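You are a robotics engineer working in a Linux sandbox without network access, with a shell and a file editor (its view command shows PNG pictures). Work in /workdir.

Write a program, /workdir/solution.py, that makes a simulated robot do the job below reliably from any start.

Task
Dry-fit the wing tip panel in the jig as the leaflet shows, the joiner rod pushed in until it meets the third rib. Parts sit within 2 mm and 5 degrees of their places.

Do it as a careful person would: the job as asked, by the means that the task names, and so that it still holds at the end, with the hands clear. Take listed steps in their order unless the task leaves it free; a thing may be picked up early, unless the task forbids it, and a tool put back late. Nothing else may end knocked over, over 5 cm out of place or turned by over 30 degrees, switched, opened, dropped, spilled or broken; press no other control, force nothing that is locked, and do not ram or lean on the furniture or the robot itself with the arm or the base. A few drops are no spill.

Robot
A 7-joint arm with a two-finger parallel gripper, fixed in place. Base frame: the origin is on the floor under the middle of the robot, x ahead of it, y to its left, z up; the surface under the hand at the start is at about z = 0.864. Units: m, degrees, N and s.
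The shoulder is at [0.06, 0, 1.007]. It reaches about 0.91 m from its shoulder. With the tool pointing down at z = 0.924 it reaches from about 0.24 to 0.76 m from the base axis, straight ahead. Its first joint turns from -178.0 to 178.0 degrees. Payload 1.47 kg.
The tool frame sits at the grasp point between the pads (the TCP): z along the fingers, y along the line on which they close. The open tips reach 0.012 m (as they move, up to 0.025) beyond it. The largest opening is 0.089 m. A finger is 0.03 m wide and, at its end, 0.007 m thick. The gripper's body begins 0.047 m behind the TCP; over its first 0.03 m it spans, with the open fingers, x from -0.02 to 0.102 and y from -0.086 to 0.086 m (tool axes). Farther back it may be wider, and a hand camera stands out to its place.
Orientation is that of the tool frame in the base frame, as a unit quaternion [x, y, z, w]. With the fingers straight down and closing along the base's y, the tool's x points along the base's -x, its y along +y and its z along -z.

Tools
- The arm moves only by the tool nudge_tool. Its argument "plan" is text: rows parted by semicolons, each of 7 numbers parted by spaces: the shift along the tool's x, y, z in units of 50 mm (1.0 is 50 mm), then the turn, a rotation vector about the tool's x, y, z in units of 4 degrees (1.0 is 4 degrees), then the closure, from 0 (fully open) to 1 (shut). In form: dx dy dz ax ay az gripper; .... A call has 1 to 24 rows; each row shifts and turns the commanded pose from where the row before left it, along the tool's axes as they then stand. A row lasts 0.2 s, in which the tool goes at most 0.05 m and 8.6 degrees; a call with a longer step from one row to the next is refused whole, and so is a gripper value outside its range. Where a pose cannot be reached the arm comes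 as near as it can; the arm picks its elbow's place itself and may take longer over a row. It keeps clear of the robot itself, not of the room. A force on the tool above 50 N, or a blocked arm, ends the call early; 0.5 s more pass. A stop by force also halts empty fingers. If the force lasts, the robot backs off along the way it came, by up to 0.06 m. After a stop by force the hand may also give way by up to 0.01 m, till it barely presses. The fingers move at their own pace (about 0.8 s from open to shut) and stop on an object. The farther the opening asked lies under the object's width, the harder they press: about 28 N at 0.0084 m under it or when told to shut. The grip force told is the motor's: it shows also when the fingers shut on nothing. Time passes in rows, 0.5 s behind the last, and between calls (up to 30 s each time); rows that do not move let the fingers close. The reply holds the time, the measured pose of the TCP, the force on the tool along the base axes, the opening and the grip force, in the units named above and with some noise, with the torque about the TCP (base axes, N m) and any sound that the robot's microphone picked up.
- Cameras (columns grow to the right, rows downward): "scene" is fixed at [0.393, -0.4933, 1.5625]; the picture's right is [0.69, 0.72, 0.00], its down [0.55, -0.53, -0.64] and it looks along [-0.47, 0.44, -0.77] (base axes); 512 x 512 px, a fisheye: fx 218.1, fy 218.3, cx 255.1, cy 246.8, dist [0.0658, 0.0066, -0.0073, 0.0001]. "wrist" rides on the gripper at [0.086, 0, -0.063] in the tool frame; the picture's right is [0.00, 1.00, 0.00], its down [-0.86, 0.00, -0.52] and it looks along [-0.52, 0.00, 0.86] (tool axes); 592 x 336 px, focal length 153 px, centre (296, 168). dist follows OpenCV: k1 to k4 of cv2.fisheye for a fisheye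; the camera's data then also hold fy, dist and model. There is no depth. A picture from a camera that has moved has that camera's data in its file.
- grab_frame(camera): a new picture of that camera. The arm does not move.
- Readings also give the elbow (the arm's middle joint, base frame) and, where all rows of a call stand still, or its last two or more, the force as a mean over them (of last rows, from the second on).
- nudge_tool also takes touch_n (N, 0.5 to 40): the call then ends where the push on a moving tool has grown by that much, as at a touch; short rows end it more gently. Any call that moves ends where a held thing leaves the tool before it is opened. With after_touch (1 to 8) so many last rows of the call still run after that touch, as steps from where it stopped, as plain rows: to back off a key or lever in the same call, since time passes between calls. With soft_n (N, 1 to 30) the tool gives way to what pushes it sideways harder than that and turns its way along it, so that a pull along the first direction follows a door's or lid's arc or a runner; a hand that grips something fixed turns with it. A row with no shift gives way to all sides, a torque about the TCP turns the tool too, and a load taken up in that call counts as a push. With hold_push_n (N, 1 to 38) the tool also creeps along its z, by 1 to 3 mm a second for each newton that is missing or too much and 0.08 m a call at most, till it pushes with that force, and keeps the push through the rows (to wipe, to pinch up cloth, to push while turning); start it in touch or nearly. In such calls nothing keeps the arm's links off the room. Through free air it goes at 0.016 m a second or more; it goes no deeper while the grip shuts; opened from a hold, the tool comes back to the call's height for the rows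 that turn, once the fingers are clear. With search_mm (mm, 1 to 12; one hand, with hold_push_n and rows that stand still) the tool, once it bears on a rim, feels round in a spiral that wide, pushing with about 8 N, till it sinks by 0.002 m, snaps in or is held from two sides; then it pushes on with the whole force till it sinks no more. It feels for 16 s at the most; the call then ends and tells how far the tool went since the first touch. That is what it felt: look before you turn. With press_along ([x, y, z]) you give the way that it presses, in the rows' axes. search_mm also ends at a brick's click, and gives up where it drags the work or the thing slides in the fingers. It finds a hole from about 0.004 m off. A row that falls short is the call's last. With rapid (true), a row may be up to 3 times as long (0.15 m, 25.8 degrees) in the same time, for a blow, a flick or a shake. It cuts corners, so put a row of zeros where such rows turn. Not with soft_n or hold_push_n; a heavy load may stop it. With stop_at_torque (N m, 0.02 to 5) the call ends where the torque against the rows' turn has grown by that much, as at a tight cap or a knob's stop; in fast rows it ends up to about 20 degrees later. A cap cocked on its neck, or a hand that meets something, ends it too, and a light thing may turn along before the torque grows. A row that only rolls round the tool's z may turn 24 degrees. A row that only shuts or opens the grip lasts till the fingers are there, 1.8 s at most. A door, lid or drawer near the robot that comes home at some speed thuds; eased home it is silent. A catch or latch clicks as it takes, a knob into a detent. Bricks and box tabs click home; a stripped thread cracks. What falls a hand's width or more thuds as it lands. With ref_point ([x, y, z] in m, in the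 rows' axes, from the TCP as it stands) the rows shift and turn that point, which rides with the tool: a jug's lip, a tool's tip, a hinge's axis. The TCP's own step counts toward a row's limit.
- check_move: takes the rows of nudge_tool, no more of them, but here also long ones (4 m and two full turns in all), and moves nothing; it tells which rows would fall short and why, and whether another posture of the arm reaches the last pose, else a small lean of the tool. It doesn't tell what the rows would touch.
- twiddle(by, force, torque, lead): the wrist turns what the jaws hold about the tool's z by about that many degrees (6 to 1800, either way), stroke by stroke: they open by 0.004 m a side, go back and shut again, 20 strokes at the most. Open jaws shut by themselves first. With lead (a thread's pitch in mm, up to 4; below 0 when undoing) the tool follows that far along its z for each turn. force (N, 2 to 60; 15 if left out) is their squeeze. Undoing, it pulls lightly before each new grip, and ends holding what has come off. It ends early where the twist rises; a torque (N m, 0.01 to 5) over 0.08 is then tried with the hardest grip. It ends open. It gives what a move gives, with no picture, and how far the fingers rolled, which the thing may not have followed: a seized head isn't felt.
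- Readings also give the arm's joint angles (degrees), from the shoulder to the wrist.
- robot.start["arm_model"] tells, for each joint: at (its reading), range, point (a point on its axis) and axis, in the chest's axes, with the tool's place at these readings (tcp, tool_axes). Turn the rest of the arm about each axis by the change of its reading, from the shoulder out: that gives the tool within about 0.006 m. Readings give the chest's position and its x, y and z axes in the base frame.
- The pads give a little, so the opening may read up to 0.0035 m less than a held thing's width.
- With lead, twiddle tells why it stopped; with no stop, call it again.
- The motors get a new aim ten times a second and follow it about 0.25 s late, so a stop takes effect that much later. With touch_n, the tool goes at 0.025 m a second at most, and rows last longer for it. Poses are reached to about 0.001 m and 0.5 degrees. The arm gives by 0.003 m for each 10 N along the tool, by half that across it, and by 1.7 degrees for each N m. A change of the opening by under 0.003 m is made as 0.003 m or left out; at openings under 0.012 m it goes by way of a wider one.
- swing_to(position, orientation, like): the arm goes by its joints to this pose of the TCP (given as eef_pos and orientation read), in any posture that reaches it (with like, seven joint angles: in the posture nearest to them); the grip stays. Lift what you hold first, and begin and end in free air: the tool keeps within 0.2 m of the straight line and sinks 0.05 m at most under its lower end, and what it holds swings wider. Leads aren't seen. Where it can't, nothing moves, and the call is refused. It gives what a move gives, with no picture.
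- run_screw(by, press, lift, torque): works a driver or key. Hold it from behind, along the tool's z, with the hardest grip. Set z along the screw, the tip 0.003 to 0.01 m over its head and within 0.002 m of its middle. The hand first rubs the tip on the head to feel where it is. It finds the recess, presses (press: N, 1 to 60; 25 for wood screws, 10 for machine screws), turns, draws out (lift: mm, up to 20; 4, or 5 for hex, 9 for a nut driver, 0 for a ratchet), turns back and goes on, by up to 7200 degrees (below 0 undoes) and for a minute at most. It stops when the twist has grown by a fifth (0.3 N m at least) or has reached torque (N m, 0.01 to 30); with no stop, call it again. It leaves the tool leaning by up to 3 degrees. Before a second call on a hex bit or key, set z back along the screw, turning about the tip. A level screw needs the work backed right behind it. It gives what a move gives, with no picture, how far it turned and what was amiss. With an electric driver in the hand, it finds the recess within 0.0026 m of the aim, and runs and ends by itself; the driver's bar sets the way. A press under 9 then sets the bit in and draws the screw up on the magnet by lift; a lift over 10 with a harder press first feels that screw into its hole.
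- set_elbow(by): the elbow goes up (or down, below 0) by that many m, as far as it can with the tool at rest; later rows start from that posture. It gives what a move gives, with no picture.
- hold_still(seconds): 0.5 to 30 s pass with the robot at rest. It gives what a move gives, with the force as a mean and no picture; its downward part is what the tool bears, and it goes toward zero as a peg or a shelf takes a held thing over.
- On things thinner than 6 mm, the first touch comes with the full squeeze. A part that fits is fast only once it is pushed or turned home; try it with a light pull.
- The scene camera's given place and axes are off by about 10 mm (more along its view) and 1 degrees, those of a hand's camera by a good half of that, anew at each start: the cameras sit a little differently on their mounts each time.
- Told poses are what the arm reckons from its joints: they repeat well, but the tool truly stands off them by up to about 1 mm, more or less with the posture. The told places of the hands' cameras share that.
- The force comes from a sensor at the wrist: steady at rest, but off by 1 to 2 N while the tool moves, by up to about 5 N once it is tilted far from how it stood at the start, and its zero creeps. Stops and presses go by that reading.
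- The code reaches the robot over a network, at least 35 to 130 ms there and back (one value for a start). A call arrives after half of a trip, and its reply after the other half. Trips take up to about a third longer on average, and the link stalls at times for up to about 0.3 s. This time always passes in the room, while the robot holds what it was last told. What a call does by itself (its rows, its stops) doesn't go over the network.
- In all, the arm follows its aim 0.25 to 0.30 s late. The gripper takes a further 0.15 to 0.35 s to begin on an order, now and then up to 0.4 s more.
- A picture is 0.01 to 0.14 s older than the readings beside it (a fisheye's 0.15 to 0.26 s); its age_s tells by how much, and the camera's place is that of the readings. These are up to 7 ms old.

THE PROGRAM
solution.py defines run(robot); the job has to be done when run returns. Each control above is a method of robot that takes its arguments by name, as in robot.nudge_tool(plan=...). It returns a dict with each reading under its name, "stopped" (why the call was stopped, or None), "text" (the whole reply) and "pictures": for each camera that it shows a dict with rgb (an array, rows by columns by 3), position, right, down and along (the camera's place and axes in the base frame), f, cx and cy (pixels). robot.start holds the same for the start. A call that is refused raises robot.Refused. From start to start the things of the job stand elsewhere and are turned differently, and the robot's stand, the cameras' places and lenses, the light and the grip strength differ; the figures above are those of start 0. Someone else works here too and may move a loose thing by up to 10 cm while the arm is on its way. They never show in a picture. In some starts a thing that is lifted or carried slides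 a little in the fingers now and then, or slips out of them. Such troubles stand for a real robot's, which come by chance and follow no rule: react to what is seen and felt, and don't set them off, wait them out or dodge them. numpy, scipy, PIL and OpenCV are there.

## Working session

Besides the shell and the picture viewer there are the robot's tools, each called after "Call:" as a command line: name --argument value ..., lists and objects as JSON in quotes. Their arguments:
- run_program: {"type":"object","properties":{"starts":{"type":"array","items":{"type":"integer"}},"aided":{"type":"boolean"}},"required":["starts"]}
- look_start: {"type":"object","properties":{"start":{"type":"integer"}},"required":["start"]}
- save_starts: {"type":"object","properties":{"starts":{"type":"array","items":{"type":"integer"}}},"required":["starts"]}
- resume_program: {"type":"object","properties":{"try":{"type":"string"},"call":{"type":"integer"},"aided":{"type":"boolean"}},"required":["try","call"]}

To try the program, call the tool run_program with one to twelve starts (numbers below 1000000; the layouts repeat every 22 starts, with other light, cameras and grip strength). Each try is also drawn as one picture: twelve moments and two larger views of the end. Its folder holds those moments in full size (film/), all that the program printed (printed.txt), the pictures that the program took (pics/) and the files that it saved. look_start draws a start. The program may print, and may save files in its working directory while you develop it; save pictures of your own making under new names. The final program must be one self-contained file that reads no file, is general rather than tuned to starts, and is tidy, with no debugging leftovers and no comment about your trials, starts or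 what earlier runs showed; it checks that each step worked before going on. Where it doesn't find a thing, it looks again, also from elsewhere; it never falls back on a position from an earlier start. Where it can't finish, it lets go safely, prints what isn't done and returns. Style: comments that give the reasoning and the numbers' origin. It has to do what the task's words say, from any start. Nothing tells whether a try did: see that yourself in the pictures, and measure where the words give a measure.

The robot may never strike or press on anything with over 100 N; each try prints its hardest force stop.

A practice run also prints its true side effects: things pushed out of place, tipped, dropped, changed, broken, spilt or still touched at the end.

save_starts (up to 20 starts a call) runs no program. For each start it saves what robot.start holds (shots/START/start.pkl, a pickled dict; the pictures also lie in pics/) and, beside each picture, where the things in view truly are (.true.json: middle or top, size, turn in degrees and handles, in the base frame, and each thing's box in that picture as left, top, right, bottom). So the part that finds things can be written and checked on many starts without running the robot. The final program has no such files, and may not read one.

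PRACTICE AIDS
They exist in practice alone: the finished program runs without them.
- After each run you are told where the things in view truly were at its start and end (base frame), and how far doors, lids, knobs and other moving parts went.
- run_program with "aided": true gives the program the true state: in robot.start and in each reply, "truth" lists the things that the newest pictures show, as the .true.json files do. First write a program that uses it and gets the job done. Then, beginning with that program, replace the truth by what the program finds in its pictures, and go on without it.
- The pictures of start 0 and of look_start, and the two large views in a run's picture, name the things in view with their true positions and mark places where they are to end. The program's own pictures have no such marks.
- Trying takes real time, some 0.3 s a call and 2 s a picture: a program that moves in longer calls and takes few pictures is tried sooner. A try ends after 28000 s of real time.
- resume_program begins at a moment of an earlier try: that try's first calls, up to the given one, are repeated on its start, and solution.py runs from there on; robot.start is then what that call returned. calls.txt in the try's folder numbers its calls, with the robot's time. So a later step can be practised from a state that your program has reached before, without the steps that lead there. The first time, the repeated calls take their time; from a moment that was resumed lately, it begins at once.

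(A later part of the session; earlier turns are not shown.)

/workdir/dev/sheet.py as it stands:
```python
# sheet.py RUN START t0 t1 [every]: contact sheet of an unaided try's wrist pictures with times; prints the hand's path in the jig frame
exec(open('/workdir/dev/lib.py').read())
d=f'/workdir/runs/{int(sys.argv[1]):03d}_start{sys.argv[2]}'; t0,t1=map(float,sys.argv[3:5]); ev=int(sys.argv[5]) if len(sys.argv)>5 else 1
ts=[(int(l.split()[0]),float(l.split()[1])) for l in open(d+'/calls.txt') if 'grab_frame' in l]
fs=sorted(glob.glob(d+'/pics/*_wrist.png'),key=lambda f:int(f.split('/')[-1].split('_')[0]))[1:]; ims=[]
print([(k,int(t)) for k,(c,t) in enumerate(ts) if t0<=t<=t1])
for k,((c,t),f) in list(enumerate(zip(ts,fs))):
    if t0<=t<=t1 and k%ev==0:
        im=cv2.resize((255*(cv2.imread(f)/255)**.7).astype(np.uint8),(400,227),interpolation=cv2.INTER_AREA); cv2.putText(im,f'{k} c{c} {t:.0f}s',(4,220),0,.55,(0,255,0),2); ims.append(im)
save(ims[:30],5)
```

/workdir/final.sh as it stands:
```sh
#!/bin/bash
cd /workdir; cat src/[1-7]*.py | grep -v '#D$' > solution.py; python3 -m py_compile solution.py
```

Call:
run_program --starts '[216,1008,1052,1118,1140,1,9,30,5,39]'

```text
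start 216: the program ran to its end; ended at 137 s after 53 calls; force stops 0; side effects: none; picture: runs/060_start216/film.png
truly, at the start (base frame, m): slotted main spar middle [0.476, 0.179, 0.884], turned -95.0 degrees; notched trailing edge middle [0.51, 0.176, 0.886], turned -95.0 degrees; bored root rib middle [0.683, -0.133, 0.886], turned -77.0 degrees; bored root rib middle [0.664, -0.051, 0.886], turned -77.0 degrees; outer rib middle [0.658, -0.024, 0.886], turned -77.0 degrees; outer rib middle [0.67, -0.078, 0.886], turned -77.0 degrees; outer rib middle [0.677, -0.105, 0.886], turned -77.0 degrees; outer rib middle [0.69, -0.16, 0.886], turned -77.0 degrees; slotted tip block middle [0.471, 0.578, 0.877], turned 5.0 degrees; leading edge dowel middle [0.429, 0.183, 0.883], turned -95.0 degrees; square top spar middle [0.453, 0.181, 0.883], turned -95.0 degrees; carbon joiner rod middle [0.526, 0.573, 0.884], turned -97.0 degrees; kit box middle [0.65, -0.57, 1.342], turned -92.0 degrees
truly, at the end (base frame, m): slotted main spar middle [0.625, 0.23, 0.889], turned -90.0 degrees; notched trailing edge middle [0.51, 0.176, 0.886], turned -95.0 degrees; bored root rib middle [0.683, -0.133, 0.886], turned -77.0 degrees; bored root rib middle [0.664, -0.051, 0.886], turned -77.0 degrees; outer rib middle [0.658, -0.024, 0.886], turned -77.0 degrees; outer rib middle [0.67, -0.078, 0.886], turned -77.0 degrees; outer rib middle [0.677, -0.105, 0.886], turned -77.0 degrees; outer rib middle [0.69, -0.16, 0.886], turned -77.0 degrees; slotted tip block middle [0.471, 0.578, 0.877], turned 5.0 degrees; leading edge dowel middle [0.429, 0.183, 0.883], turned -95.0 degrees; square top spar middle [0.452, 0.181, 0.883], turned -95.0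 degrees; carbon joiner rod middle [0.526, 0.573, 0.884], turned -97.0 degrees; stick rest middle [0.474, 0.179, 0.873], turned -95.0 degrees; rib holder middle [0.671, -0.092, 0.872], turned -77.0 degrees; waxed paper carton middle [0.84, 0.02, 0.889], turned -96.0 degrees; upper right workbench drawer middle [0.582, 0.231, 0.72], slid to 0.0 (shut 0.0, open 0.3)
truly, parts that move: upper right workbench drawer slides from 0 (shut) to 300 (open) mm: 0 at the start, 0 to 0 on the way, 0 at the end

start 1008: the program ran to its end; ended at 132 s after 53 calls; force stops 0; side effects: none; picture: runs/060_start1008/film.png
truly, at the start (base frame, m): slotted main spar middle [0.476, 0.179, 0.884], turned -95.0 degrees; notched trailing edge middle [0.51, 0.176, 0.886], turned -95.0 degrees; bored root rib middle [0.683, -0.133, 0.886], turned -77.0 degrees; bored root rib middle [0.664, -0.051, 0.886], turned -77.0 degrees; outer rib middle [0.658, -0.024, 0.886], turned -77.0 degrees; outer rib middle [0.67, -0.078, 0.886], turned -77.0 degrees; outer rib middle [0.677, -0.105, 0.886], turned -77.0 degrees; outer rib middle [0.69, -0.16, 0.886], turned -77.0 degrees; slotted tip block middle [0.471, 0.578, 0.877], turned 5.0 degrees; leading edge dowel middle [0.429, 0.183, 0.883], turned -95.0 degrees; square top spar middle [0.453, 0.181, 0.883], turned -95.0 degrees; carbon joiner rod middle [0.526, 0.573, 0.884], turned -97.0 degrees; rib holder middle [0.671, -0.092, 0.872], turned -77.0 degrees; stick rest middle [0.474, 0.179, 0.873], turned -95.0 degrees
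truly, at the end (base frame, m): slotted main spar middle [0.625, 0.23, 0.889], turned -90.0 degrees; notched trailing edge middle [0.51, 0.176, 0.886], turned -95.0 degrees; bored root rib middle [0.683, -0.133, 0.886], turned -77.0 degrees; bored root rib middle [0.664, -0.051, 0.886], turned -77.0 degrees; outer rib middle [0.658, -0.024, 0.886], turned -77.0 degrees; outer rib middle [0.67, -0.078, 0.886], turned -77.0 degrees; outer rib middle [0.677, -0.105, 0.886], turned -77.0 degrees; outer rib middle [0.69, -0.16, 0.886], turned -77.0 degrees; slotted tip block middle [0.471, 0.578, 0.877], turned 5.0 degrees; leading edge dowel middle [0.429, 0.183, 0.883], turned -95.0 degrees; square top spar middle [0.452, 0.181, 0.883], turned -95.0 degrees; carbon joiner rod middle [0.526, 0.573, 0.884], turned -97.0 degrees; stick rest middle [0.474, 0.179, 0.873], turned -95.0 degrees; rib holder middle [0.671, -0.092, 0.872], turned -77.0 degrees; waxed paper carton middle [0.84, 0.02, 0.889], turned -96.0 degrees; upper right workbench drawer middle [0.582, 0.231, 0.72], slid to 0.0 (shut 0.0, open 0.3)
truly, parts that move: upper right workbench drawer slides from 0 (shut) to 300 (open) mm: 0 at the start, 0 to 0 on the way, 0 at the end; lower right workbench drawer slides from 0 (shut) to 300 (open) mm: 0 at the start, 0 to 0 on the way, 0 at the end

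start 1052: the program ran to its end; ended at 140 s after 58 calls; force stops 0; side effects: none; picture: runs/060_start1052/film.png
truly, at the start (base frame, m): slotted main spar middle [0.476, 0.179, 0.884], turned -95.0 degrees; notched trailing edge middle [0.51, 0.176, 0.886], turned -95.0 degrees; bored root rib middle [0.683, -0.133, 0.886], turned -77.0 degrees; bored root rib middle [0.664, -0.051, 0.886], turned -77.0 degrees; outer rib middle [0.658, -0.024, 0.886], turned -77.0 degrees; outer rib middle [0.67, -0.078, 0.886], turned -77.0 degrees; outer rib middle [0.677, -0.105, 0.886], turned -77.0 degrees; outer rib middle [0.69, -0.16, 0.886], turned -77.0 degrees; slotted tip block middle [0.471, 0.578, 0.877], turned 5.0 degrees; leading edge dowel middle [0.429, 0.183, 0.883], turned -95.0 degrees; square top spar middle [0.453, 0.181, 0.883], turned -95.0 degrees; carbon joiner rod middle [0.526, 0.573, 0.884], turned -97.0 degrees; rib holder middle [0.671, -0.092, 0.872], turned -77.0 degrees; stick rest middle [0.474, 0.179, 0.873], turned -95.0 degrees
truly, at the end (base frame, m): slotted main spar middle [0.625, 0.23, 0.889], turned -90.0 degrees; notched trailing edge middle [0.51, 0.176, 0.886], turned -95.0 degrees; bored root rib middle [0.683, -0.133, 0.886], turned -77.0 degrees; bored root rib middle [0.664, -0.051, 0.886], turned -77.0 degrees; outer rib middle [0.658, -0.024, 0.886], turned -77.0 degrees; outer rib middle [0.67, -0.078, 0.886], turned -77.0 degrees; outer rib middle [0.677, -0.105, 0.886], turned -77.0 degrees; outer rib middle [0.69, -0.16, 0.886], turned -77.0 degrees; slotted tip block middle [0.471, 0.578, 0.877], turned 5.0 degrees; leading edge dowel middle [0.429, 0.183, 0.883], turned -95.0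 degrees; square top spar middle [0.452, 0.181, 0.883], turned -95.0 degrees; carbon joiner rod middle [0.526, 0.573, 0.884], turned -97.0 degrees; stick rest middle [0.474, 0.179, 0.873], turned -95.0 degrees; rib holder middle [0.671, -0.092, 0.872], turned -77.0 degrees; waxed paper carton middle [0.84, 0.02, 0.889], turned -96.0 degrees; upper right workbench drawer middle [0.582, 0.231, 0.72], slid to 0.0 (shut 0.0, open 0.3)
truly, parts that move: upper right workbench drawer slides from 0 (shut) to 300 (open) mm: 0 at the start, 0 to 0 on the way, 0 at the end; lower right workbench drawer slides from 0 (shut) to 300 (open) mm: 0 at the start, 0 to 0 on the way, 0 at the end

start 1118: the program ran to its end; ended at 123 s after 53 calls; force stops 0; side effects: none; picture: runs/060_start1118/film.png
truly, at the start (base frame, m): slotted main spar middle [0.476, 0.179, 0.884], turned -95.0 degrees; notched trailing edge middle [0.51, 0.176, 0.886], turned -95.0 degrees; bored root rib middle [0.683, -0.133, 0.886], turned -77.0 degrees; bored root rib middle [0.664, -0.051, 0.886], turned -77.0 degrees; outer rib middle [0.658, -0.024, 0.886], turned -77.0 degrees; outer rib middle [0.67, -0.078, 0.886], turned -77.0 degrees; outer rib middle [0.677, -0.105, 0.886], turned -77.0 degrees; outer rib middle [0.69, -0.16, 0.886], turned -77.0 degrees; slotted tip block middle [0.47, 0.578, 0.877], turned 5.0 degrees; leading edge dowel middle [0.429, 0.183, 0.883], turned -95.0 degrees; square top spar middle [0.453, 0.181, 0.883], turned -95.0 degrees; carbon joiner rod middle [0.526, 0.573, 0.884], turned -97.0 degrees; stick rest middle [0.474, 0.18, 0.873], turned -95.0 degrees; rib holder middle [0.671, -0.092, 0.872], turned -77.0 degrees
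truly, at the end (base frame, m): slotted main spar middle [0.625, 0.23, 0.889], turned -90.0 degrees; notched trailing edge middle [0.51, 0.176, 0.886], turned -95.0 degrees; bored root rib middle [0.683, -0.133, 0.886], turned -77.0 degrees; bored root rib middle [0.664, -0.051, 0.886], turned -77.0 degrees; outer rib middle [0.658, -0.024, 0.886], turned -77.0 degrees; outer rib middle [0.67, -0.078, 0.886], turned -77.0 degrees; outer rib middle [0.677, -0.105, 0.886], turned -77.0 degrees; outer rib middle [0.69, -0.16, 0.886], turned -77.0 degrees; slotted tip block middle [0.47, 0.578, 0.877], turned 5.0 degrees; leading edge dowel middle [0.429, 0.183, 0.883], turned -95.0 degrees; square top spar middle [0.452, 0.181, 0.883], turned -95.0 degrees; carbon joiner rod middle [0.526, 0.573, 0.884], turned -97.0 degrees; stick rest middle [0.474, 0.18, 0.873], turned -95.0 degrees; rib holder middle [0.671, -0.092, 0.872], turned -77.0 degrees; waxed paper carton middle [0.84, 0.02, 0.889], turned -96.0 degrees; wing panel leaflet middle [0.895, 0.165, 1.179], turned -89.0 degrees

start 1140: the program ran to its end; ended at 131 s after 53 calls; force stops 0; side effects: none; picture: runs/060_start1140/film.png
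truly, at the start (base frame, m): slotted main spar middle [0.476, 0.179, 0.884], turned -95.0 degrees; notched trailing edge middle [0.51, 0.176, 0.886], turned -95.0 degrees; bored root rib middle [0.683, -0.133, 0.886], turned -77.0 degrees; bored root rib middle [0.664, -0.051, 0.886], turned -77.0 degrees; outer rib middle [0.658, -0.024, 0.886], turned -77.0 degrees; outer rib middle [0.67, -0.078, 0.886], turned -77.0 degrees; outer rib middle [0.677, -0.105, 0.886], turned -77.0 degrees; outer rib middle [0.69, -0.16, 0.886], turned -77.0 degrees; slotted tip block middle [0.471, 0.578, 0.877], turned 5.0 degrees; leading edge dowel middle [0.429, 0.183, 0.883], turned -95.0 degrees; square top spar middle [0.453, 0.181, 0.883], turned -95.0 degrees; carbon joiner rod middle [0.526, 0.573, 0.884], turned -97.0 degrees; stick rest middle [0.474, 0.179, 0.873], turned -95.0 degrees; rib holder middle [0.671, -0.092, 0.872], turned -77.0 degrees
truly, at the end (base frame, m): slotted main spar middle [0.625, 0.23, 0.889], turned -90.0 degrees; notched trailing edge middle [0.51, 0.176, 0.886], turned -95.0 degrees; bored root rib middle [0.683, -0.133, 0.886], turned -77.0 degrees; bored root rib middle [0.664, -0.051, 0.886], turned -77.0 degrees; outer rib middle [0.658, -0.024, 0.886], turned -77.0 degrees; outer rib middle [0.67, -0.078, 0.886], turned -77.0 degrees; outer rib middle [0.677, -0.105, 0.886], turned -77.0 degrees; outer rib middle [0.69, -0.16, 0.886], turned -77.0 degrees; slotted tip block middle [0.471, 0.578, 0.877], turned 5.0 degrees; leading edge dowel middle [0.429, 0.183, 0.883], turned -95.0 degrees; square top spar middle [0.452, 0.181, 0.883], turned -95.0 degrees; carbon joiner rod middle [0.526, 0.573, 0.884], turned -97.0 degrees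; stick rest middle [0.474, 0.179, 0.873], turned -95.0 degrees; rib holder middle [0.671, -0.092, 0.872], turned -77.0 degrees; waxed paper carton middle [0.84, 0.02, 0.889], turned -96.0 degrees; wing panel leaflet middle [0.895, 0.164, 1.179], turned -89.0 degrees
truly, parts that move: upper right workbench drawer slides from 0 (shut) to 300 (open) mm: 0 at the start, 0 to 0 on the way, 0 at the end

start 1: the program ran to its end; ended at 136 s after 53 calls; force stops 0; side effects: none; picture: runs/060_start1/film.png
truly, at the start (base frame, m): slotted main spar middle [0.308, 0.372, 0.884], turned -48.0 degrees; notched trailing edge middle [0.333, 0.395, 0.886], turned -48.0 degrees; bored root rib middle [0.664, 0.244, 0.886], turned -30.0 degrees; bored root rib middle [0.591, 0.286, 0.886], turned -30.0 degrees; outer rib middle [0.567, 0.3, 0.886], turned -30.0 degrees; outer rib middle [0.615, 0.272, 0.886], turned -30.0 degrees; outer rib middle [0.64, 0.258, 0.886], turned -30.0 degrees; outer rib middle [0.688, 0.23, 0.886], turned -30.0 degrees; slotted tip block middle [0.112, 0.791, 0.877], turned 35.0 degrees; leading edge dowel middle [0.273, 0.34, 0.883], turned -48.0 degrees; square top spar middle [0.29, 0.356, 0.883], turned -48.0 degrees; carbon joiner rod middle [0.069, 0.554, 0.884], turned -38.0 degrees
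truly, at the end (base frame, m): slotted main spar middle [0.385, 0.499, 0.889], turned -45.0 degrees; notched trailing edge middle [0.333, 0.395, 0.886], turned -48.0 degrees; bored root rib middle [0.664, 0.244, 0.886], turned -30.0 degrees; bored root rib middle [0.591, 0.286, 0.886], turned -30.0 degrees; outer rib middle [0.567, 0.3, 0.886], turned -30.0 degrees; outer rib middle [0.615, 0.272, 0.886], turned -30.0 degrees; outer rib middle [0.64, 0.258, 0.886], turned -30.0 degrees; outer rib middle [0.688, 0.23, 0.886], turned -30.0 degrees; slotted tip block middle [0.112, 0.791, 0.877], turned 35.0 degrees; leading edge dowel middle [0.273, 0.34, 0.883], turned -48.0 degrees; square top spar middle [0.29, 0.356, 0.883], turned -48.0 degrees; carbon joiner rod middle [0.069, 0.554, 0.884], turned -38.0 degrees; stick rest middle [0.306, 0.37, 0.873], turned -48.0 degrees; waxed paper carton middle [0.686, 0.502, 0.889], turned -51.0 degrees; rib holder middle [0.626, 0.263, 0.872], turned -30.0 degrees; upper right workbench drawer middle [0.354, 0.47, 0.72], slid to 0.0 (shut 0.0, open 0.3)
truly, parts that move: upper right workbench drawer slides from 0 (shut) to 300 (open) mm: 0 at the start, 0 to 0 on the way, 0 at the end

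start 9: the program ran to its end; ended at 139 s after 58 calls; force stops 0; side effects: none; picture: runs/060_start9/film.png
truly, at the start (base frame, m): slotted main spar middle [0.289, 0.392, 0.884], turned -52.0 degrees; notched trailing edge middle [0.315, 0.413, 0.886], turned -52.0 degrees; bored root rib middle [0.582, 0.19, 0.886], turned -27.0 degrees; bored root rib middle [0.507, 0.228, 0.886], turned -27.0 degrees; outer rib middle [0.482, 0.241, 0.886], turned -27.0 degrees; outer rib middle [0.532, 0.216, 0.886], turned -27.0 degrees; outer rib middle [0.557, 0.203, 0.886], turned -27.0 degrees; outer rib middle [0.607, 0.178, 0.886], turned -27.0 degrees; slotted tip block middle [0.066, 0.771, 0.877], turned -99.0 degrees; leading edge dowel middle [0.251, 0.363, 0.883], turned -52.0 degrees; square top spar middle [0.27, 0.377, 0.883], turned -52.0 degrees; carbon joiner rod middle [0.152, 0.631, 0.884], turned -59.0 degrees; rib holder middle [0.543, 0.207, 0.872], turned -27.0 degrees
truly, at the end (base frame, m): slotted main spar middle [0.385, 0.499, 0.889], turned -45.0 degrees; notched trailing edge middle [0.315, 0.413, 0.886], turned -52.0 degrees; bored root rib middle [0.507, 0.228, 0.886], turned -27.0 degrees; outer rib middle [0.482, 0.241, 0.886], turned -27.0 degrees; outer rib middle [0.532, 0.216, 0.886], turned -27.0 degrees; outer rib middle [0.557, 0.203, 0.886], turned -27.0 degrees; slotted tip block middle [0.066, 0.771, 0.877], turned -99.0 degrees; leading edge dowel middle [0.252, 0.363, 0.883], turned -52.0 degrees; square top spar middle [0.27, 0.377, 0.883], turned -52.0 degrees; carbon joiner rod middle [0.152, 0.631, 0.884], turned -59.0 degrees; stick rest middle [0.287, 0.391, 0.873], turned -52.0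 degrees; rib holder middle [0.543, 0.207, 0.872], turned -27.0 degrees; waxed paper carton middle [0.686, 0.502, 0.889], turned -51.0 degrees; wing panel leaflet middle [0.617, 0.646, 1.179], turned -45.0 degrees; joiner rest middle [0.153, 0.632, 0.873], turned -59.0 degrees

start 30: the program ran to its end; ended at 129 s after 53 calls; force stops 0; side effects: none; picture: runs/060_start30/film.png
truly, at the start (base frame, m): slotted main spar middle [0.132, 0.476, 0.884], turned -50.0 degrees; notched trailing edge middle [0.158, 0.498, 0.886], turned -50.0 degrees; bored root rib middle [0.398, 0.259, 0.886], turned -56.0 degrees; bored root rib middle [0.351, 0.329, 0.886], turned -56.0 degrees; outer rib middle [0.335, 0.352, 0.886], turned -56.0 degrees; outer rib middle [0.366, 0.306, 0.886], turned -56.0 degrees; outer rib middle [0.382, 0.283, 0.886], turned -56.0 degrees; outer rib middle [0.413, 0.236, 0.886], turned -56.0 degrees; slotted tip block middle [0.059, 0.777, 0.877], turned 130.0 degrees; leading edge dowel middle [0.096, 0.446, 0.883], turned -50.0 degrees; square top spar middle [0.114, 0.461, 0.883], turned -50.0 degrees; carbon joiner rod middle [-0.058, 0.635, 0.884], turned -32.0 degrees; stick rest middle [0.131, 0.475, 0.873], turned -50.0 degrees; joiner rest middle [-0.058, 0.636, 0.873], turned -32.0 degrees
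truly, at the end (base frame, m): slotted main spar middle [0.244, 0.569, 0.889], turned -45.0 degrees; notched trailing edge middle [0.158, 0.498, 0.886], turned -50.0 degrees; bored root rib middle [0.398, 0.259, 0.886], turned -56.0 degrees; bored root rib middle [0.351, 0.329, 0.886], turned -56.0 degrees; outer rib middle [0.335, 0.352, 0.886], turned -56.0 degrees; outer rib middle [0.366, 0.306, 0.886], turned -56.0 degrees; outer rib middle [0.382, 0.283, 0.886], turned -56.0 degrees; outer rib middle [0.413, 0.236, 0.886], turned -56.0 degrees; slotted tip block middle [0.059, 0.777, 0.877], turned 130.0 degrees; leading edge dowel middle [0.096, 0.446, 0.883], turned -50.0 degrees; square top spar middle [0.114, 0.461, 0.883], turned -50.0 degrees; carbon joiner rod middle [-0.058, 0.635, 0.884], turned -32.0 degrees; stick rest middle [0.13, 0.475, 0.873], turned -50.0 degrees; rib holder middle [0.372, 0.293, 0.872], turned -56.0 degrees; waxed paper carton middle [0.544, 0.573, 0.889], turned -51.0 degrees; wing panel leaflet middle [0.476, 0.717, 1.179], turned -45.0 degrees

start 5: the program ran to its end; ended at 123 s after 53 calls; force stops 0; side effects: none; picture: runs/060_start5/film.png
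truly, at the start (base frame, m): slotted main spar middle [0.152, 0.383, 0.884], turned -38.0 degrees; notched trailing edge middle [0.173, 0.409, 0.886], turned -38.0 degrees; bored root rib middle [0.449, 0.129, 0.886], turned -65.0 degrees; bored root rib middle [0.414, 0.206, 0.886], turned -65.0 degrees; outer rib middle [0.402, 0.231, 0.886], turned -65.0 degrees; outer rib middle [0.425, 0.18, 0.886], turned -65.0 degrees; outer rib middle [0.437, 0.155, 0.886], turned -65.0 degrees; outer rib middle [0.46, 0.104, 0.886], turned -65.0 degrees; slotted tip block middle [0.07, 0.71, 0.877], turned -160.0 degrees; leading edge dowel middle [0.122, 0.346, 0.883], turned -38.0 degrees; square top spar middle [0.137, 0.364, 0.883], turned -38.0 degrees; carbon joiner rod middle [-0.051, 0.564, 0.884], turned -29.0 degrees; rib holder middle [0.429, 0.166, 0.872], turned -65.0 degrees
truly, at the end (base frame, m): slotted main spar middle [0.279, 0.463, 0.889], turned -45.0 degrees; notched trailing edge middle [0.173, 0.409, 0.886], turned -38.0 degrees; bored root rib middle [0.449, 0.129, 0.886], turned -65.0 degrees; bored root rib middle [0.414, 0.206, 0.886], turned -65.0 degrees; outer rib middle [0.402, 0.231, 0.886], turned -65.0 degrees; outer rib middle [0.425, 0.18, 0.886], turned -65.0 degrees; outer rib middle [0.437, 0.155, 0.886], turned -65.0 degrees; slotted tip block middle [0.07, 0.71, 0.877], turned -160.0 degrees; leading edge dowel middle [0.122, 0.346, 0.883], turned -38.0 degrees; square top spar middle [0.137, 0.364, 0.883], turned -38.0 degrees; carbon joiner rod middle [-0.051, 0.564, 0.884], turned -29.0 degrees; stick rest middle [0.151, 0.381, 0.873], turned -38.0 degrees; waxed paper carton middle [0.58, 0.467, 0.889], turned -51.0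 degrees; rib holder middle [0.429, 0.166, 0.872], turned -65.0 degrees; wing panel leaflet middle [0.511, 0.611, 1.179], turned -45.0 degrees; joiner rest middle [-0.05, 0.565, 0.873], turned -29.0 degrees

start 39: the program ran to its end; ended at 136 s after 53 calls; force stops 0; side effects: none; picture: runs/060_start39/film.png
truly, at the start (base frame, m): slotted main spar middle [0.175, 0.431, 0.884], turned -52.0 degrees; notched trailing edge middle [0.202, 0.452, 0.886], turned -52.0 degrees; bored root rib middle [0.522, 0.392, 0.886], turned -44.0 degrees; bored root rib middle [0.462, 0.451, 0.886], turned -44.0 degrees; outer rib middle [0.442, 0.471, 0.886], turned -44.0 degrees; outer rib middle [0.482, 0.432, 0.886], turned -44.0 degrees; outer rib middle [0.502, 0.412, 0.886], turned -44.0 degrees; outer rib middle [0.542, 0.373, 0.886], turned -44.0 degrees; leading edge dowel middle [0.137, 0.402, 0.883], turned -52.0 degrees; square top spar middle [0.156, 0.416, 0.883], turned -52.0 degrees; carbon joiner rod middle [0.02, 0.707, 0.884], turned -63.0 degrees; stick rest middle [0.173, 0.43, 0.873], turned -52.0 degrees; joiner rest middle [0.021, 0.707, 0.873], turned -63.0 degrees; wing panel leaflet middle [0.476, 0.717, 1.179], turned -45.0 degrees; rib holder middle [0.491, 0.42, 0.872], turned -44.0 degrees
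truly, at the end (base frame, m): slotted main spar middle [0.243, 0.569, 0.889], turned -45.0 degrees; notched trailing edge middle [0.202, 0.451, 0.886], turned -52.0 degrees; bored root rib middle [0.522, 0.392, 0.886], turned -44.0 degrees; bored root rib middle [0.462, 0.451, 0.886], turned -44.0 degrees; outer rib middle [0.442, 0.471, 0.886], turned -44.0 degrees; outer rib middle [0.482, 0.432, 0.886], turned -44.0 degrees; outer rib middle [0.502, 0.412, 0.886], turned -44.0 degrees; outer rib middle [0.542, 0.373, 0.886], turned -44.0 degrees; leading edge dowel middle [0.137, 0.402, 0.883], turned -52.0 degrees; square top spar middle [0.156, 0.416, 0.883], turned -52.0 degrees; carbon joiner rod middle [0.02, 0.707, 0.884], turned -63.0 degrees; stick rest middle [0.173, 0.43, 0.873], turned -52.0 degrees; rib holder middle [0.491, 0.42, 0.872], turned -44.0 degrees; waxed paper carton middle [0.544, 0.573, 0.889], turned -51.0 degrees; wing panel leaflet middle [0.476, 0.717, 1.179], turned -45.0 degrees; joiner rest middle [0.021, 0.707, 0.873], turned -63.0 degrees
```

```bash
cd /workdir && ./final.sh >/dev/null; python3 dev/sheet.py 57 212 900 1500; awk '$2>950' runs/057_start212/calls.txt | awk '{printf "%s:%s%s ", $1, int($2), substr($4,1,1)}' | cut -c1-3500
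```

```text
[(44, 1089), (45, 1093), (46, 1100), (47, 1103), (48, 1107), (49, 1112), (50, 1119), (51, 1123), (52, 1125), (53, 1130), (54, 1138), (55, 1140), (56, 1141), (57, 1147), (58, 1152), (59, 1157), (60, 1158), (61, 1159), (62, 1199), (63, 1200), (64, 1202)]
599:951n 600:953n 601:954n 602:956s 603:957n 604:959n 605:960s 606:961n 607:964n 608:965n 609:967s 610:967n 611:969n 612:970s 613:972n 614:974n 615:975n 616:976s 617:977n 618:979n 619:980s 620:981n 621:983n 622:985n 623:985s 624:986n 625:988n 626:989s 627:991n 628:993n 629:994n 630:995s 631:996n 632:997n 633:998s 634:1000n 635:1002n 636:1003n 637:1004s 638:1005n 639:1007n 640:1008s 641:1010n 642:1012n 643:1013n 644:1014s 645:1016n 646:1017n 647:1019n 648:1022n 649:1023n 650:1024s 651:1025n 652:1026n 653:1028n 654:1030n 655:1032n 656:1032s 657:1033n 658:1035n 659:1036n 660:1038n 661:1040n 662:1041s 663:1041n 664:1044n 665:1046n 666:1048n 667:1049n 668:1050s 669:1051n 670:1053n 671:1054n 672:1056n 673:1058n 674:1059s 675:1060n 676:1062n 677:1065n 678:1067n 679:1068n 680:1069s 681:1071n 682:1073n 683:1076n 684:1078n 685:1080n 686:1081s 687:1082n 688:1086n 689:1087s 690:1089n 691:1089g 692:1091n 693:1093n 694:1093g 695:1100n 696:1100g 697:1103n 698:1103g 699:1107n 700:1107g 701:1112n 702:1112g 703:1119n 704:1119g 705:1123n 706:1123g 707:1125n 708:1125g 709:1129n 710:1130s 711:1130g 712:1135n 713:1137s 714:1138n 715:1138g 716:1140n 717:1140g 718:1141n 719:1141g 720:1144n 721:1147n 722:1147g 723:1151n 724:1152n 725:1152g 726:1154n 727:1156n 728:1157g 729:1158n 730:1158g 731:1159n 732:1159g 733:1176n 734:1178n 735:1181n 736:1183n 737:1184n 738:1185n 739:1187n 740:1189n 741:1192n 742:1193n 743:1195n 744:1196s 745:1197n 746:1199n 747:1199g 748:1200n 749:1200g 750:1202n 751:1202g 752:1204n 753:1206n 754:1208n 755:1210n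 756:1212n 757:1214n 758:1219n 759:1222n 760:1225n 761:1226n 762:1227n 763:1228n 764:1230n 765:1231n 766:1233n 767:1234n 768:1235n 769:1237n 770:1238n 771:1240n 772:1241n 773:1243n 774:1244s 775:1245n 776:1246n 777:1248n 778:1250n 779:1254n 780:1255n 781:1256n 782:1258n 783:1258s 784:1260n 785:1266n 786:1268n 787:1270n 788:1271n 789:1272s 790:1273n 791:1275n 792:1276n 793:1278n 794:1280n 795:1281s 796:1281n 797:1283n 798:1285n 799:1287n 800:1289n 801:1290s 802:1290n 803:1292n 804:1294n 805:1296n 806:1298n 807:1299s 808:1299n 809:1301n 810:1302n 811:1304n 812:1305n 813:1306s 814:1307n 815:1308n 816:1310n 817:1313n 818:1314n 819:1315s 820:1316n 821:1317n 822:1319n 823:1321n 824:1322n 825:1323s 826:1324n 827:1326n 828:1327n 829:1329n 830:1331n 831:1332s 832:1332n 833:1334n 834:1336n 835:1338n 836:1339n 837:1340s 838:1341n 839:1342n 840:1344n 841:1346n 842:1347n 843:1348s 844:1349n 845:1350n 846:1352n 847:1355n 848:1356n 849:1357s 850:1358n 851:1359n 852:1360n 853:1363n 854:1364n 855:1365s 856:1366n 857:1367n 858:1369n 859:1371n 860:1373n 861:1373s 862:1374n 863:1376n 864:1377s 865:1378n 866:1380n 867:1382n 868:1383s 869:1383n 870:1385n 871:1387n 872:1389n 873:1390n 874:1391s 875:1392n 876:1393n 877:1394s 878:1396n 879:1398n 880:1399n 881:1400s 882:1401n 883:1402n 884:1403s 885:1405n 886:1408n 887:1409n 888:1410s 889:1411n 890:1412n 891:1413s 892:1414n 893:1417n 894:1418n 895:1419s 896:1420n 897:1421n 898:1422s 899:1424n 900:1427n 901:1428n 902:1429s 903:1430n 904:1432n 905:1433s 906:1436n 907:1439n 908:1440n 909:1441s 910:1442n 911:1445n 
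```

View /workdir/v/a.png

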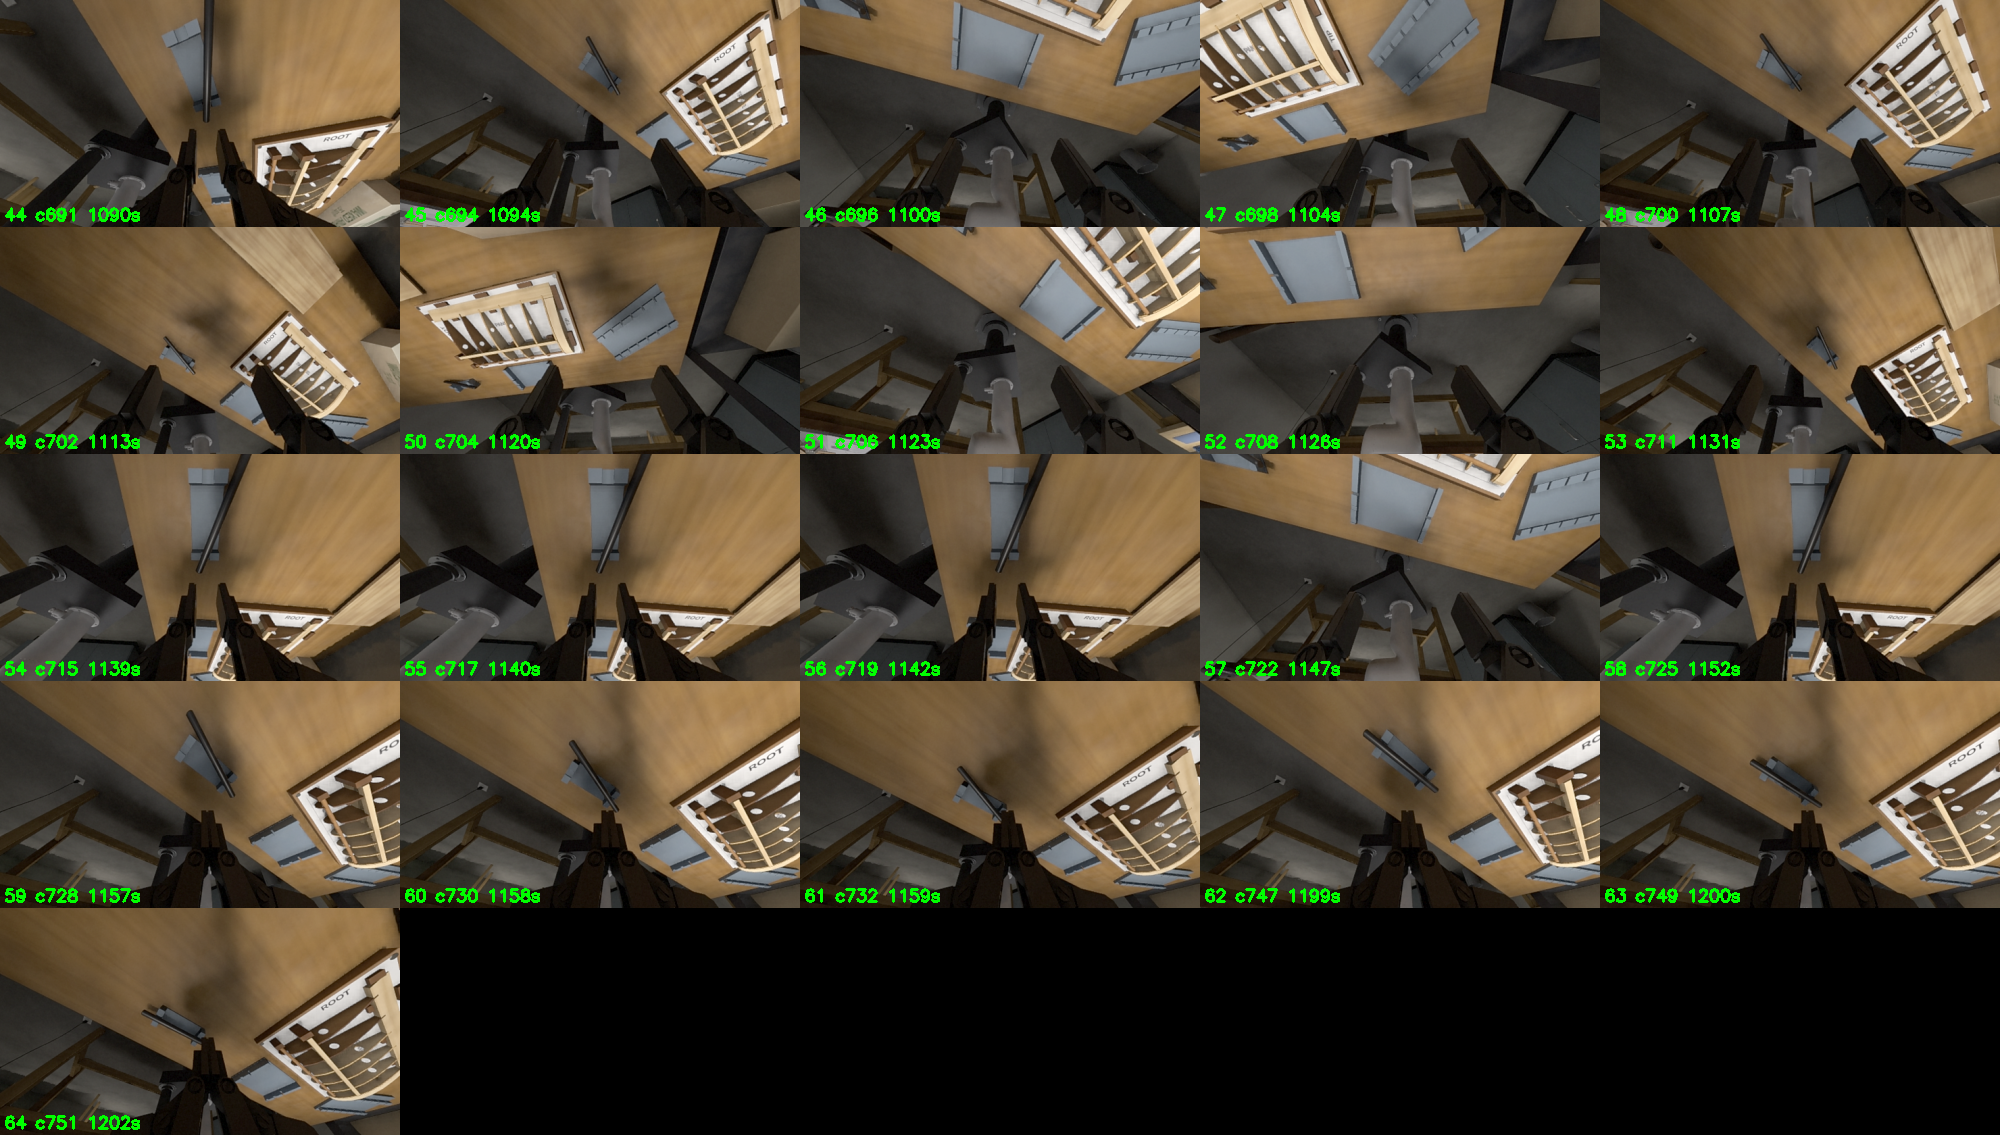

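```bash
cd /workdir && python3 dev/sheet.py 57 212 600 1095; awk '$2>760 && $2<950' runs/057_start212/calls.txt | awk '{printf "%s:%s%s ", $1, int($2), substr($4,1,1)}' | cut -c1-3500; echo; sed -n '/def stow/,/def set_aside/p' src/55_recover.py; grep -n "JOINER" src/20_kit.py
```

```text
[(34, 616), (35, 636), (36, 643), (37, 758), (38, 780), (39, 787), (40, 816), (41, 819), (42, 824), (43, 832), (44, 1089), (45, 1093)]
471:760n 472:761s 473:762n 474:764n 475:766n 476:768n 477:770n 478:771n 479:772s 480:777n 481:778n 482:779n 483:780g 484:781n 485:782n 486:783s 487:786n 488:787g 489:788n 490:790n 491:791n 492:793n 493:794s 494:794n 495:796n 496:797s 497:798n 498:800n 499:802n 500:803s 501:803n 502:805n 503:806s 504:807n 505:810n 506:811n 507:812s 508:813n 509:815n 510:816s 511:816g 512:819n 513:819g 514:823n 515:824s 516:824g 517:830n 518:831s 519:832n 520:832g 521:834n 522:835s 523:836n 524:838n 525:840n 526:842n 527:843n 528:848n 529:848s 530:849n 531:850s 532:852n 533:852s 534:857n 535:858s 536:861n 537:863n 538:864n 539:865n 540:867n 541:868n 542:869n 543:870n 544:871n 545:873n 546:874n 547:875n 548:876n 549:878n 550:879n 551:880n 552:881n 553:883n 554:884n 555:885s 556:886n 557:888n 558:889s 559:890n 560:892n 561:894n 562:895s 563:896n 564:897n 565:898s 566:900n 567:902n 568:903n 569:904s 570:905n 571:907n 572:908s 573:910n 574:912n 575:913n 576:914s 577:915n 578:917n 579:918s 580:920n 581:922n 582:923n 583:924s 584:925n 585:927n 586:928s 587:929n 588:931n 589:934n 590:935s 591:935n 592:937n 593:940n 594:942n 595:944n 596:945s 597:946n 598:948n 

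    def stow(self):
        """Sets the held part down in its place on its stand, and gives that place. The tip block's is from then on
        the floor of the emptied rib holder, which is free and within easy reach."""
        arm, part = self.arm, self.arm.part
        if part is BLOCK:
            rests = (self.stands[RIBS.name] @ frame(0, -6, 7.7, yaw) for yaw in (90, -90))
            self.stands[BARE.name] = max(rests, key=lambda pose: (inv(self.jig) @ pose @ inv(arm.held))[0, 0])
        goal = self.stands[part.stand.name] @ part.stored
        if part.shape in (SPAR, TOP_SPAR, DOWEL, ROD):           # these are the same either way round
            goal = min((goal, goal @ frame(yaw=180)), key=lambda goal: abs(wrist_turn(goal @ inv(arm.held))))
        core = core_of(part.shape)
        self.set_down(goal @ core, arm.held @ core, [1.5 * ACROSS, ROUND, 2.5 * ACROSS])
        self.waiting.append(part)
        return goal

    def prop_rib(self):
        """Leans a rib that is held by its edges on the board's front edge, and pushes its foot toward the board,
        which raises it. Gives a frame on that edge, with y pointing over the board, and the rib's pose."""
        arm, core, slope = self.arm, core_of(RIB), 35
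        # The fingertips' plane runs through the edge. The lower finger, 7.5 mm thick, all but touches the bench as
        # it opens, so that the foot cannot skid away.
        opening = arm.opening + 6
        down = (BOARD - 0.5) / np.sin(np.radians(slope)) - 7.5 - opening / 2
        crown_up = frame(yaw=0 if arm.held[1, 2] > 0 else 180)
        lying = crown_up @ arm.held @ core
        letting_go = frame(roll=slope) @ frame(-lying[0, 3], -down) @ crown_up
        # The fingers push with their narrow side, which is flat all the way up, and pass over the stick rest's floor.
        pushing = frame(0, -42, 4 - BOARD, 90)

        def crowding(edge):
            return (self.hindrance(edge @ letting_go, opening) + self.hindrance(edge @ pushing, 0)
                    + self.hindrance(edge @ frame(0, -2, 0.7), 14)
                    + self.covered(carry(above(edge @ letting_go @ arm.held, 2), points_on(RIB))).sum())

        edge = min((self.jig @ frame(x, FRONT_EDGE) for x in sorted(range(-90, 91, 5), key=abs)), key=crowding)
        arm.travel(above(edge @ letting_go, 15), self.clear)
        arm.feel(edge @ letting_go, 2, 3)
        print('   prop', six(inv(self.jig) @ edge), crowding(edge), bool(arm.reply['stopped']), six(inv(edge @ letting_go) @ arm.pose), arm.force)  #D
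        self.release(opening)

        arm.set_opening(0)
        arm.travel(leaning(unwound(edge @ pushing)), self.clear)
        # The fingers rise with the foot, lest it jam, and leave the rib leaning by 15 degrees.
        for y, z in ((11, 0), (9.8, 3)):
            arm.follow(arm.way_to(edge @ frame(0, y, z) @ inv(edge) @ arm.aim, 1.5))
        print('   pushed', bool(arm.reply['stopped']), six(inv(edge) @ arm.pose), arm.force)  #D
        arm.follow([edge @ frame(0, -3) @ inv(edge) @ arm.aim])
        self.withdraw()
        return edge, edge @ frame(0, -2, 13.5 - BOARD, 180 * round(angles(lying)[0] / 180)) @ inv(core)

    def prop_spar(self):
        """Lays the spar, which is held by its edges, on the clamps, clear of the root post. Between two of them
        one finger pushes it back till its foot tips onto the plan, and the other then pushes the foot in.
        Gives what prop_rib gives."""
        arm, held = self.arm, self.arm.held @ core_of(SPAR)
        edge = self.jig @ frame(35, SPAR_Y + 11, 8.8, 180)
        self.set_down(edge @ frame(0, 3, 1.5), frame(*held[:3, 3], 0 if held[1, 2] > 0 else 180))
        arm.set_opening(30)
        arm.travel(leaning(unwound(edge @ frame(0, 3, -8))), self.clear)
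        arm.grip(21)
        start = arm.aim
        for y in (-6.5, 2, -1):
            arm.feel(edge @ frame(0, y) @ inv(edge) @ start, 12, 2)
            print('   pushed', bool(arm.reply['stopped']), six(inv(edge) @ arm.pose), arm.force)  #D
        return edge, edge @ frame(0, -2, -8.8)

    def take_by_faces(self, part):
        """Changes from a grip on the edges of a rib or the spar to one on its faces. Tells where the part was left."""
        edge, pose = self.prop_rib() if part.shape is RIB else self.prop_spar()
        grips = ((leaning(unwound(edge @ frame(x, -2, 0.7 if part.shape is RIB else -4))), opening)
                 for opening in (22, 16) for x in (0, 8, -8, 16, -16, 24, -24))
        grip, opening = min(grips, key=lambda grip: self.hindrance(*grip))
        self.close_on(grip, opening)
        if self.arm.fits(part.width):
            self.lift(part, inv(self.arm.pose) @ pose)
        else:
            self.release(opening)
        return pose

    def tip_over(self, hinge, turn):
        """Sets the held tip block down in the rib holder, on the edge that lies at hinge in the hand, and turned
        so far that it falls on its next face when the fingers are drawn back."""
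        arm, goal = self.arm, self.stands[RIBS.name] @ frame(0, 8, 7.7, 180)
        # Leaning so far the wrist may be stretched straight, and then falls short by a few mm that do not matter here.
        with suppress(Trouble):
            arm.go(above(goal, 12) @ frame(roll=-turn) @ inv(hinge))
        arm.feel(above(goal, -6) @ frame(roll=-turn) @ inv(hinge), 2, 3)
        print('   hinge', six(inv(goal) @ arm.pose @ hinge))  #D
        arm.hold(None)
        arm.grip(arm.opening + 9)
        arm.follow(arm.way_to(arm.aim @ frame(z=30), 3))
        self.withdraw()

    def stand_up(self, line, side):
        """Stands the tip block up from its side. The hand takes it leaning 18 degrees one way and ends leaning 40
        the other, which is past the 47 degrees at which the block tips onto its underside."""
        arm, (_, thickness, height) = self.arm, size_of(TIP_BLOCK)
        # One fingertip meets the crown low down, and the other pad the far upper edge, 30 mm from it.
        grip = unwound(line @ frame(-20 * side, -height / 2, 6.5 - thickness / 2, roll=18) @ frame(0, 15))
        self.close_on(grip, 40)
        if 25 < arm.opening < 33:
            arm.hold(BLOCK, inv(grip) @ line @ inv(core_of(TIP_BLOCK)))
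            arm.go(above(arm.aim, 12), 8)
            self.tip_over(inv(grip) @ line @ frame(0, height / 2, -thickness / 2), 58)
        else:
            self.release(40)

    def bring_back(self, part, pose):
        """The next move that brings a strayed part nearer to its place. Tells about where it lies then."""
        arm, core = self.arm, core_of(part.shape)
        yaw, pitch, roll = angles(pose @ core)
        upright = frame(*(pose @ core)[:3, 3], yaw, pitch)
        # The line runs along the part, in the sense that has a fallen part's top on its right.
        side = 1 if roll > 0 else -1
        line, flat = upright @ frame(yaw=90 - 90 * side), 70 < abs(roll) < 135
        if part is BLOCK:
            # A fallen tip block is first laid on the floor of the emptied rib holder, and turned up there.
            bed = self.stands[RIBS.name] @ frame(0, -6, 7.7 + part.width / 2, 180)
            print('   off the bed', six(inv(bed) @ line), roll)  #D
            if flat and np.all(np.abs(untwist(inv(bed) @ line)[[0, 1, 2, 5]]) < (30, 8, 4, 10)):
                self.stand_up(level(line), side)
                return pose
        line = level(line)
        if flat:
            # The pictures tell its height and roll too roughly for a grip on 3 mm of edge.
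            higher = self.pin_down(part, line)
            pose, line = above(frame(*line[:3, 3], yaw, pitch, 90 * side) @ inv(core), higher), above(line, higher)
            move = self.drag_clear(part, pose, line) if abs(higher) < 6 else np.zeros(2)
            if move.any() or abs(higher) >= 6:
                return line @ frame(*move) @ inv(line) @ pose
        grip, opening = self.roomiest_grip(part, pose, line)
        print('   grab', six(inv(line) @ grip), opening, self.hindrance(grip, opening))  #D
        self.close_on(grip, opening, 0 if flat else 2.5)
        if arm.closure < 1 or arm.opening < (6 if flat else 1.5):
            self.release(opening)
            return pose
        # The jaws centre the part, and so make its place between them as it was seen.
        grip = above(grip, arm.pose[2, 3] - grip[2, 3])
        if part is BLOCK:
            self.lift(part, inv(grip) @ pose)
            if abs(roll) < 135:
                self.set_down(bed, inv(grip) @ line)
            else:
                # From its back it tips onto its side at 31 degrees.
                arm.travel(above(bed, 25) @ inv(line) @ grip, self.clear)
                self.tip_over(inv(grip) @ line @ frame(0, *size_of(TIP_BLOCK)[1:] / (2, -2)), 40)
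            return bed @ inv(line) @ pose
        if part.shape in (RIB, SPAR) and not arm.fits(part.width):
            self.lift(part, inv(grip) @ pose)
            pose = self.take_by_faces(part)
        else:
            self.lift(part, inv(grip) @ upright @ inv(core))
        return self.stow() if arm.part else pose

    def recover(self, part, pose):
        """Brings a part that has dropped or been moved back onto its stand. Gives its pose there."""
        core, length = core_of(part.shape), size_of(part.shape)[0]
        for _ in range(8):
            self.waiting = [other for other in self.waiting if other is not part]
            pose = self.search(part, pose)
            if part is BLOCK:
                self.stands[BARE.name] = level(pose)
            home = self.stands[part.stand.name] @ part.stored
            ends = carry(inv(home @ core) @ pose @ core, np.outer((1, -1), (length / 2, 0, 0)))
            if pose[2, 2] > 0.97 and np.all(np.abs(ends) < (length / 2 + 11, 2.5, 2.5)):
                self.waiting.append(part)
                return level(pose)
            try:
                pose = self.bring_back(part, pose)
            except Dropped as drop:
                print('DROPPED again', drop)  #D
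                pose = drop.pose
            except Trouble:
                print('TROUBLE', traceback.format_exc())  #D
                pose = self.arm.pose @ self.arm.held if self.arm.part else pose
                self.set_aside()
        raise Trouble(f"the {part.name} could not be brought back")
69:JOINER = Stand("joiner rest", ROD_REST, (135, 40), (90, 35), 8, (0,))
71:STANDS = [STICKS, RIBS, JOINER, BARE]
88:JOINER_ROD = Part("joiner rod", ROD, JOINER, frame(0, 0, 19.6), frame(-63, 0, -5), 10)
89:PARTS = [MAIN_SPAR, EDGE, *HELD_RIBS, BLOCK, NOSE, CAP, JOINER_ROD]
```

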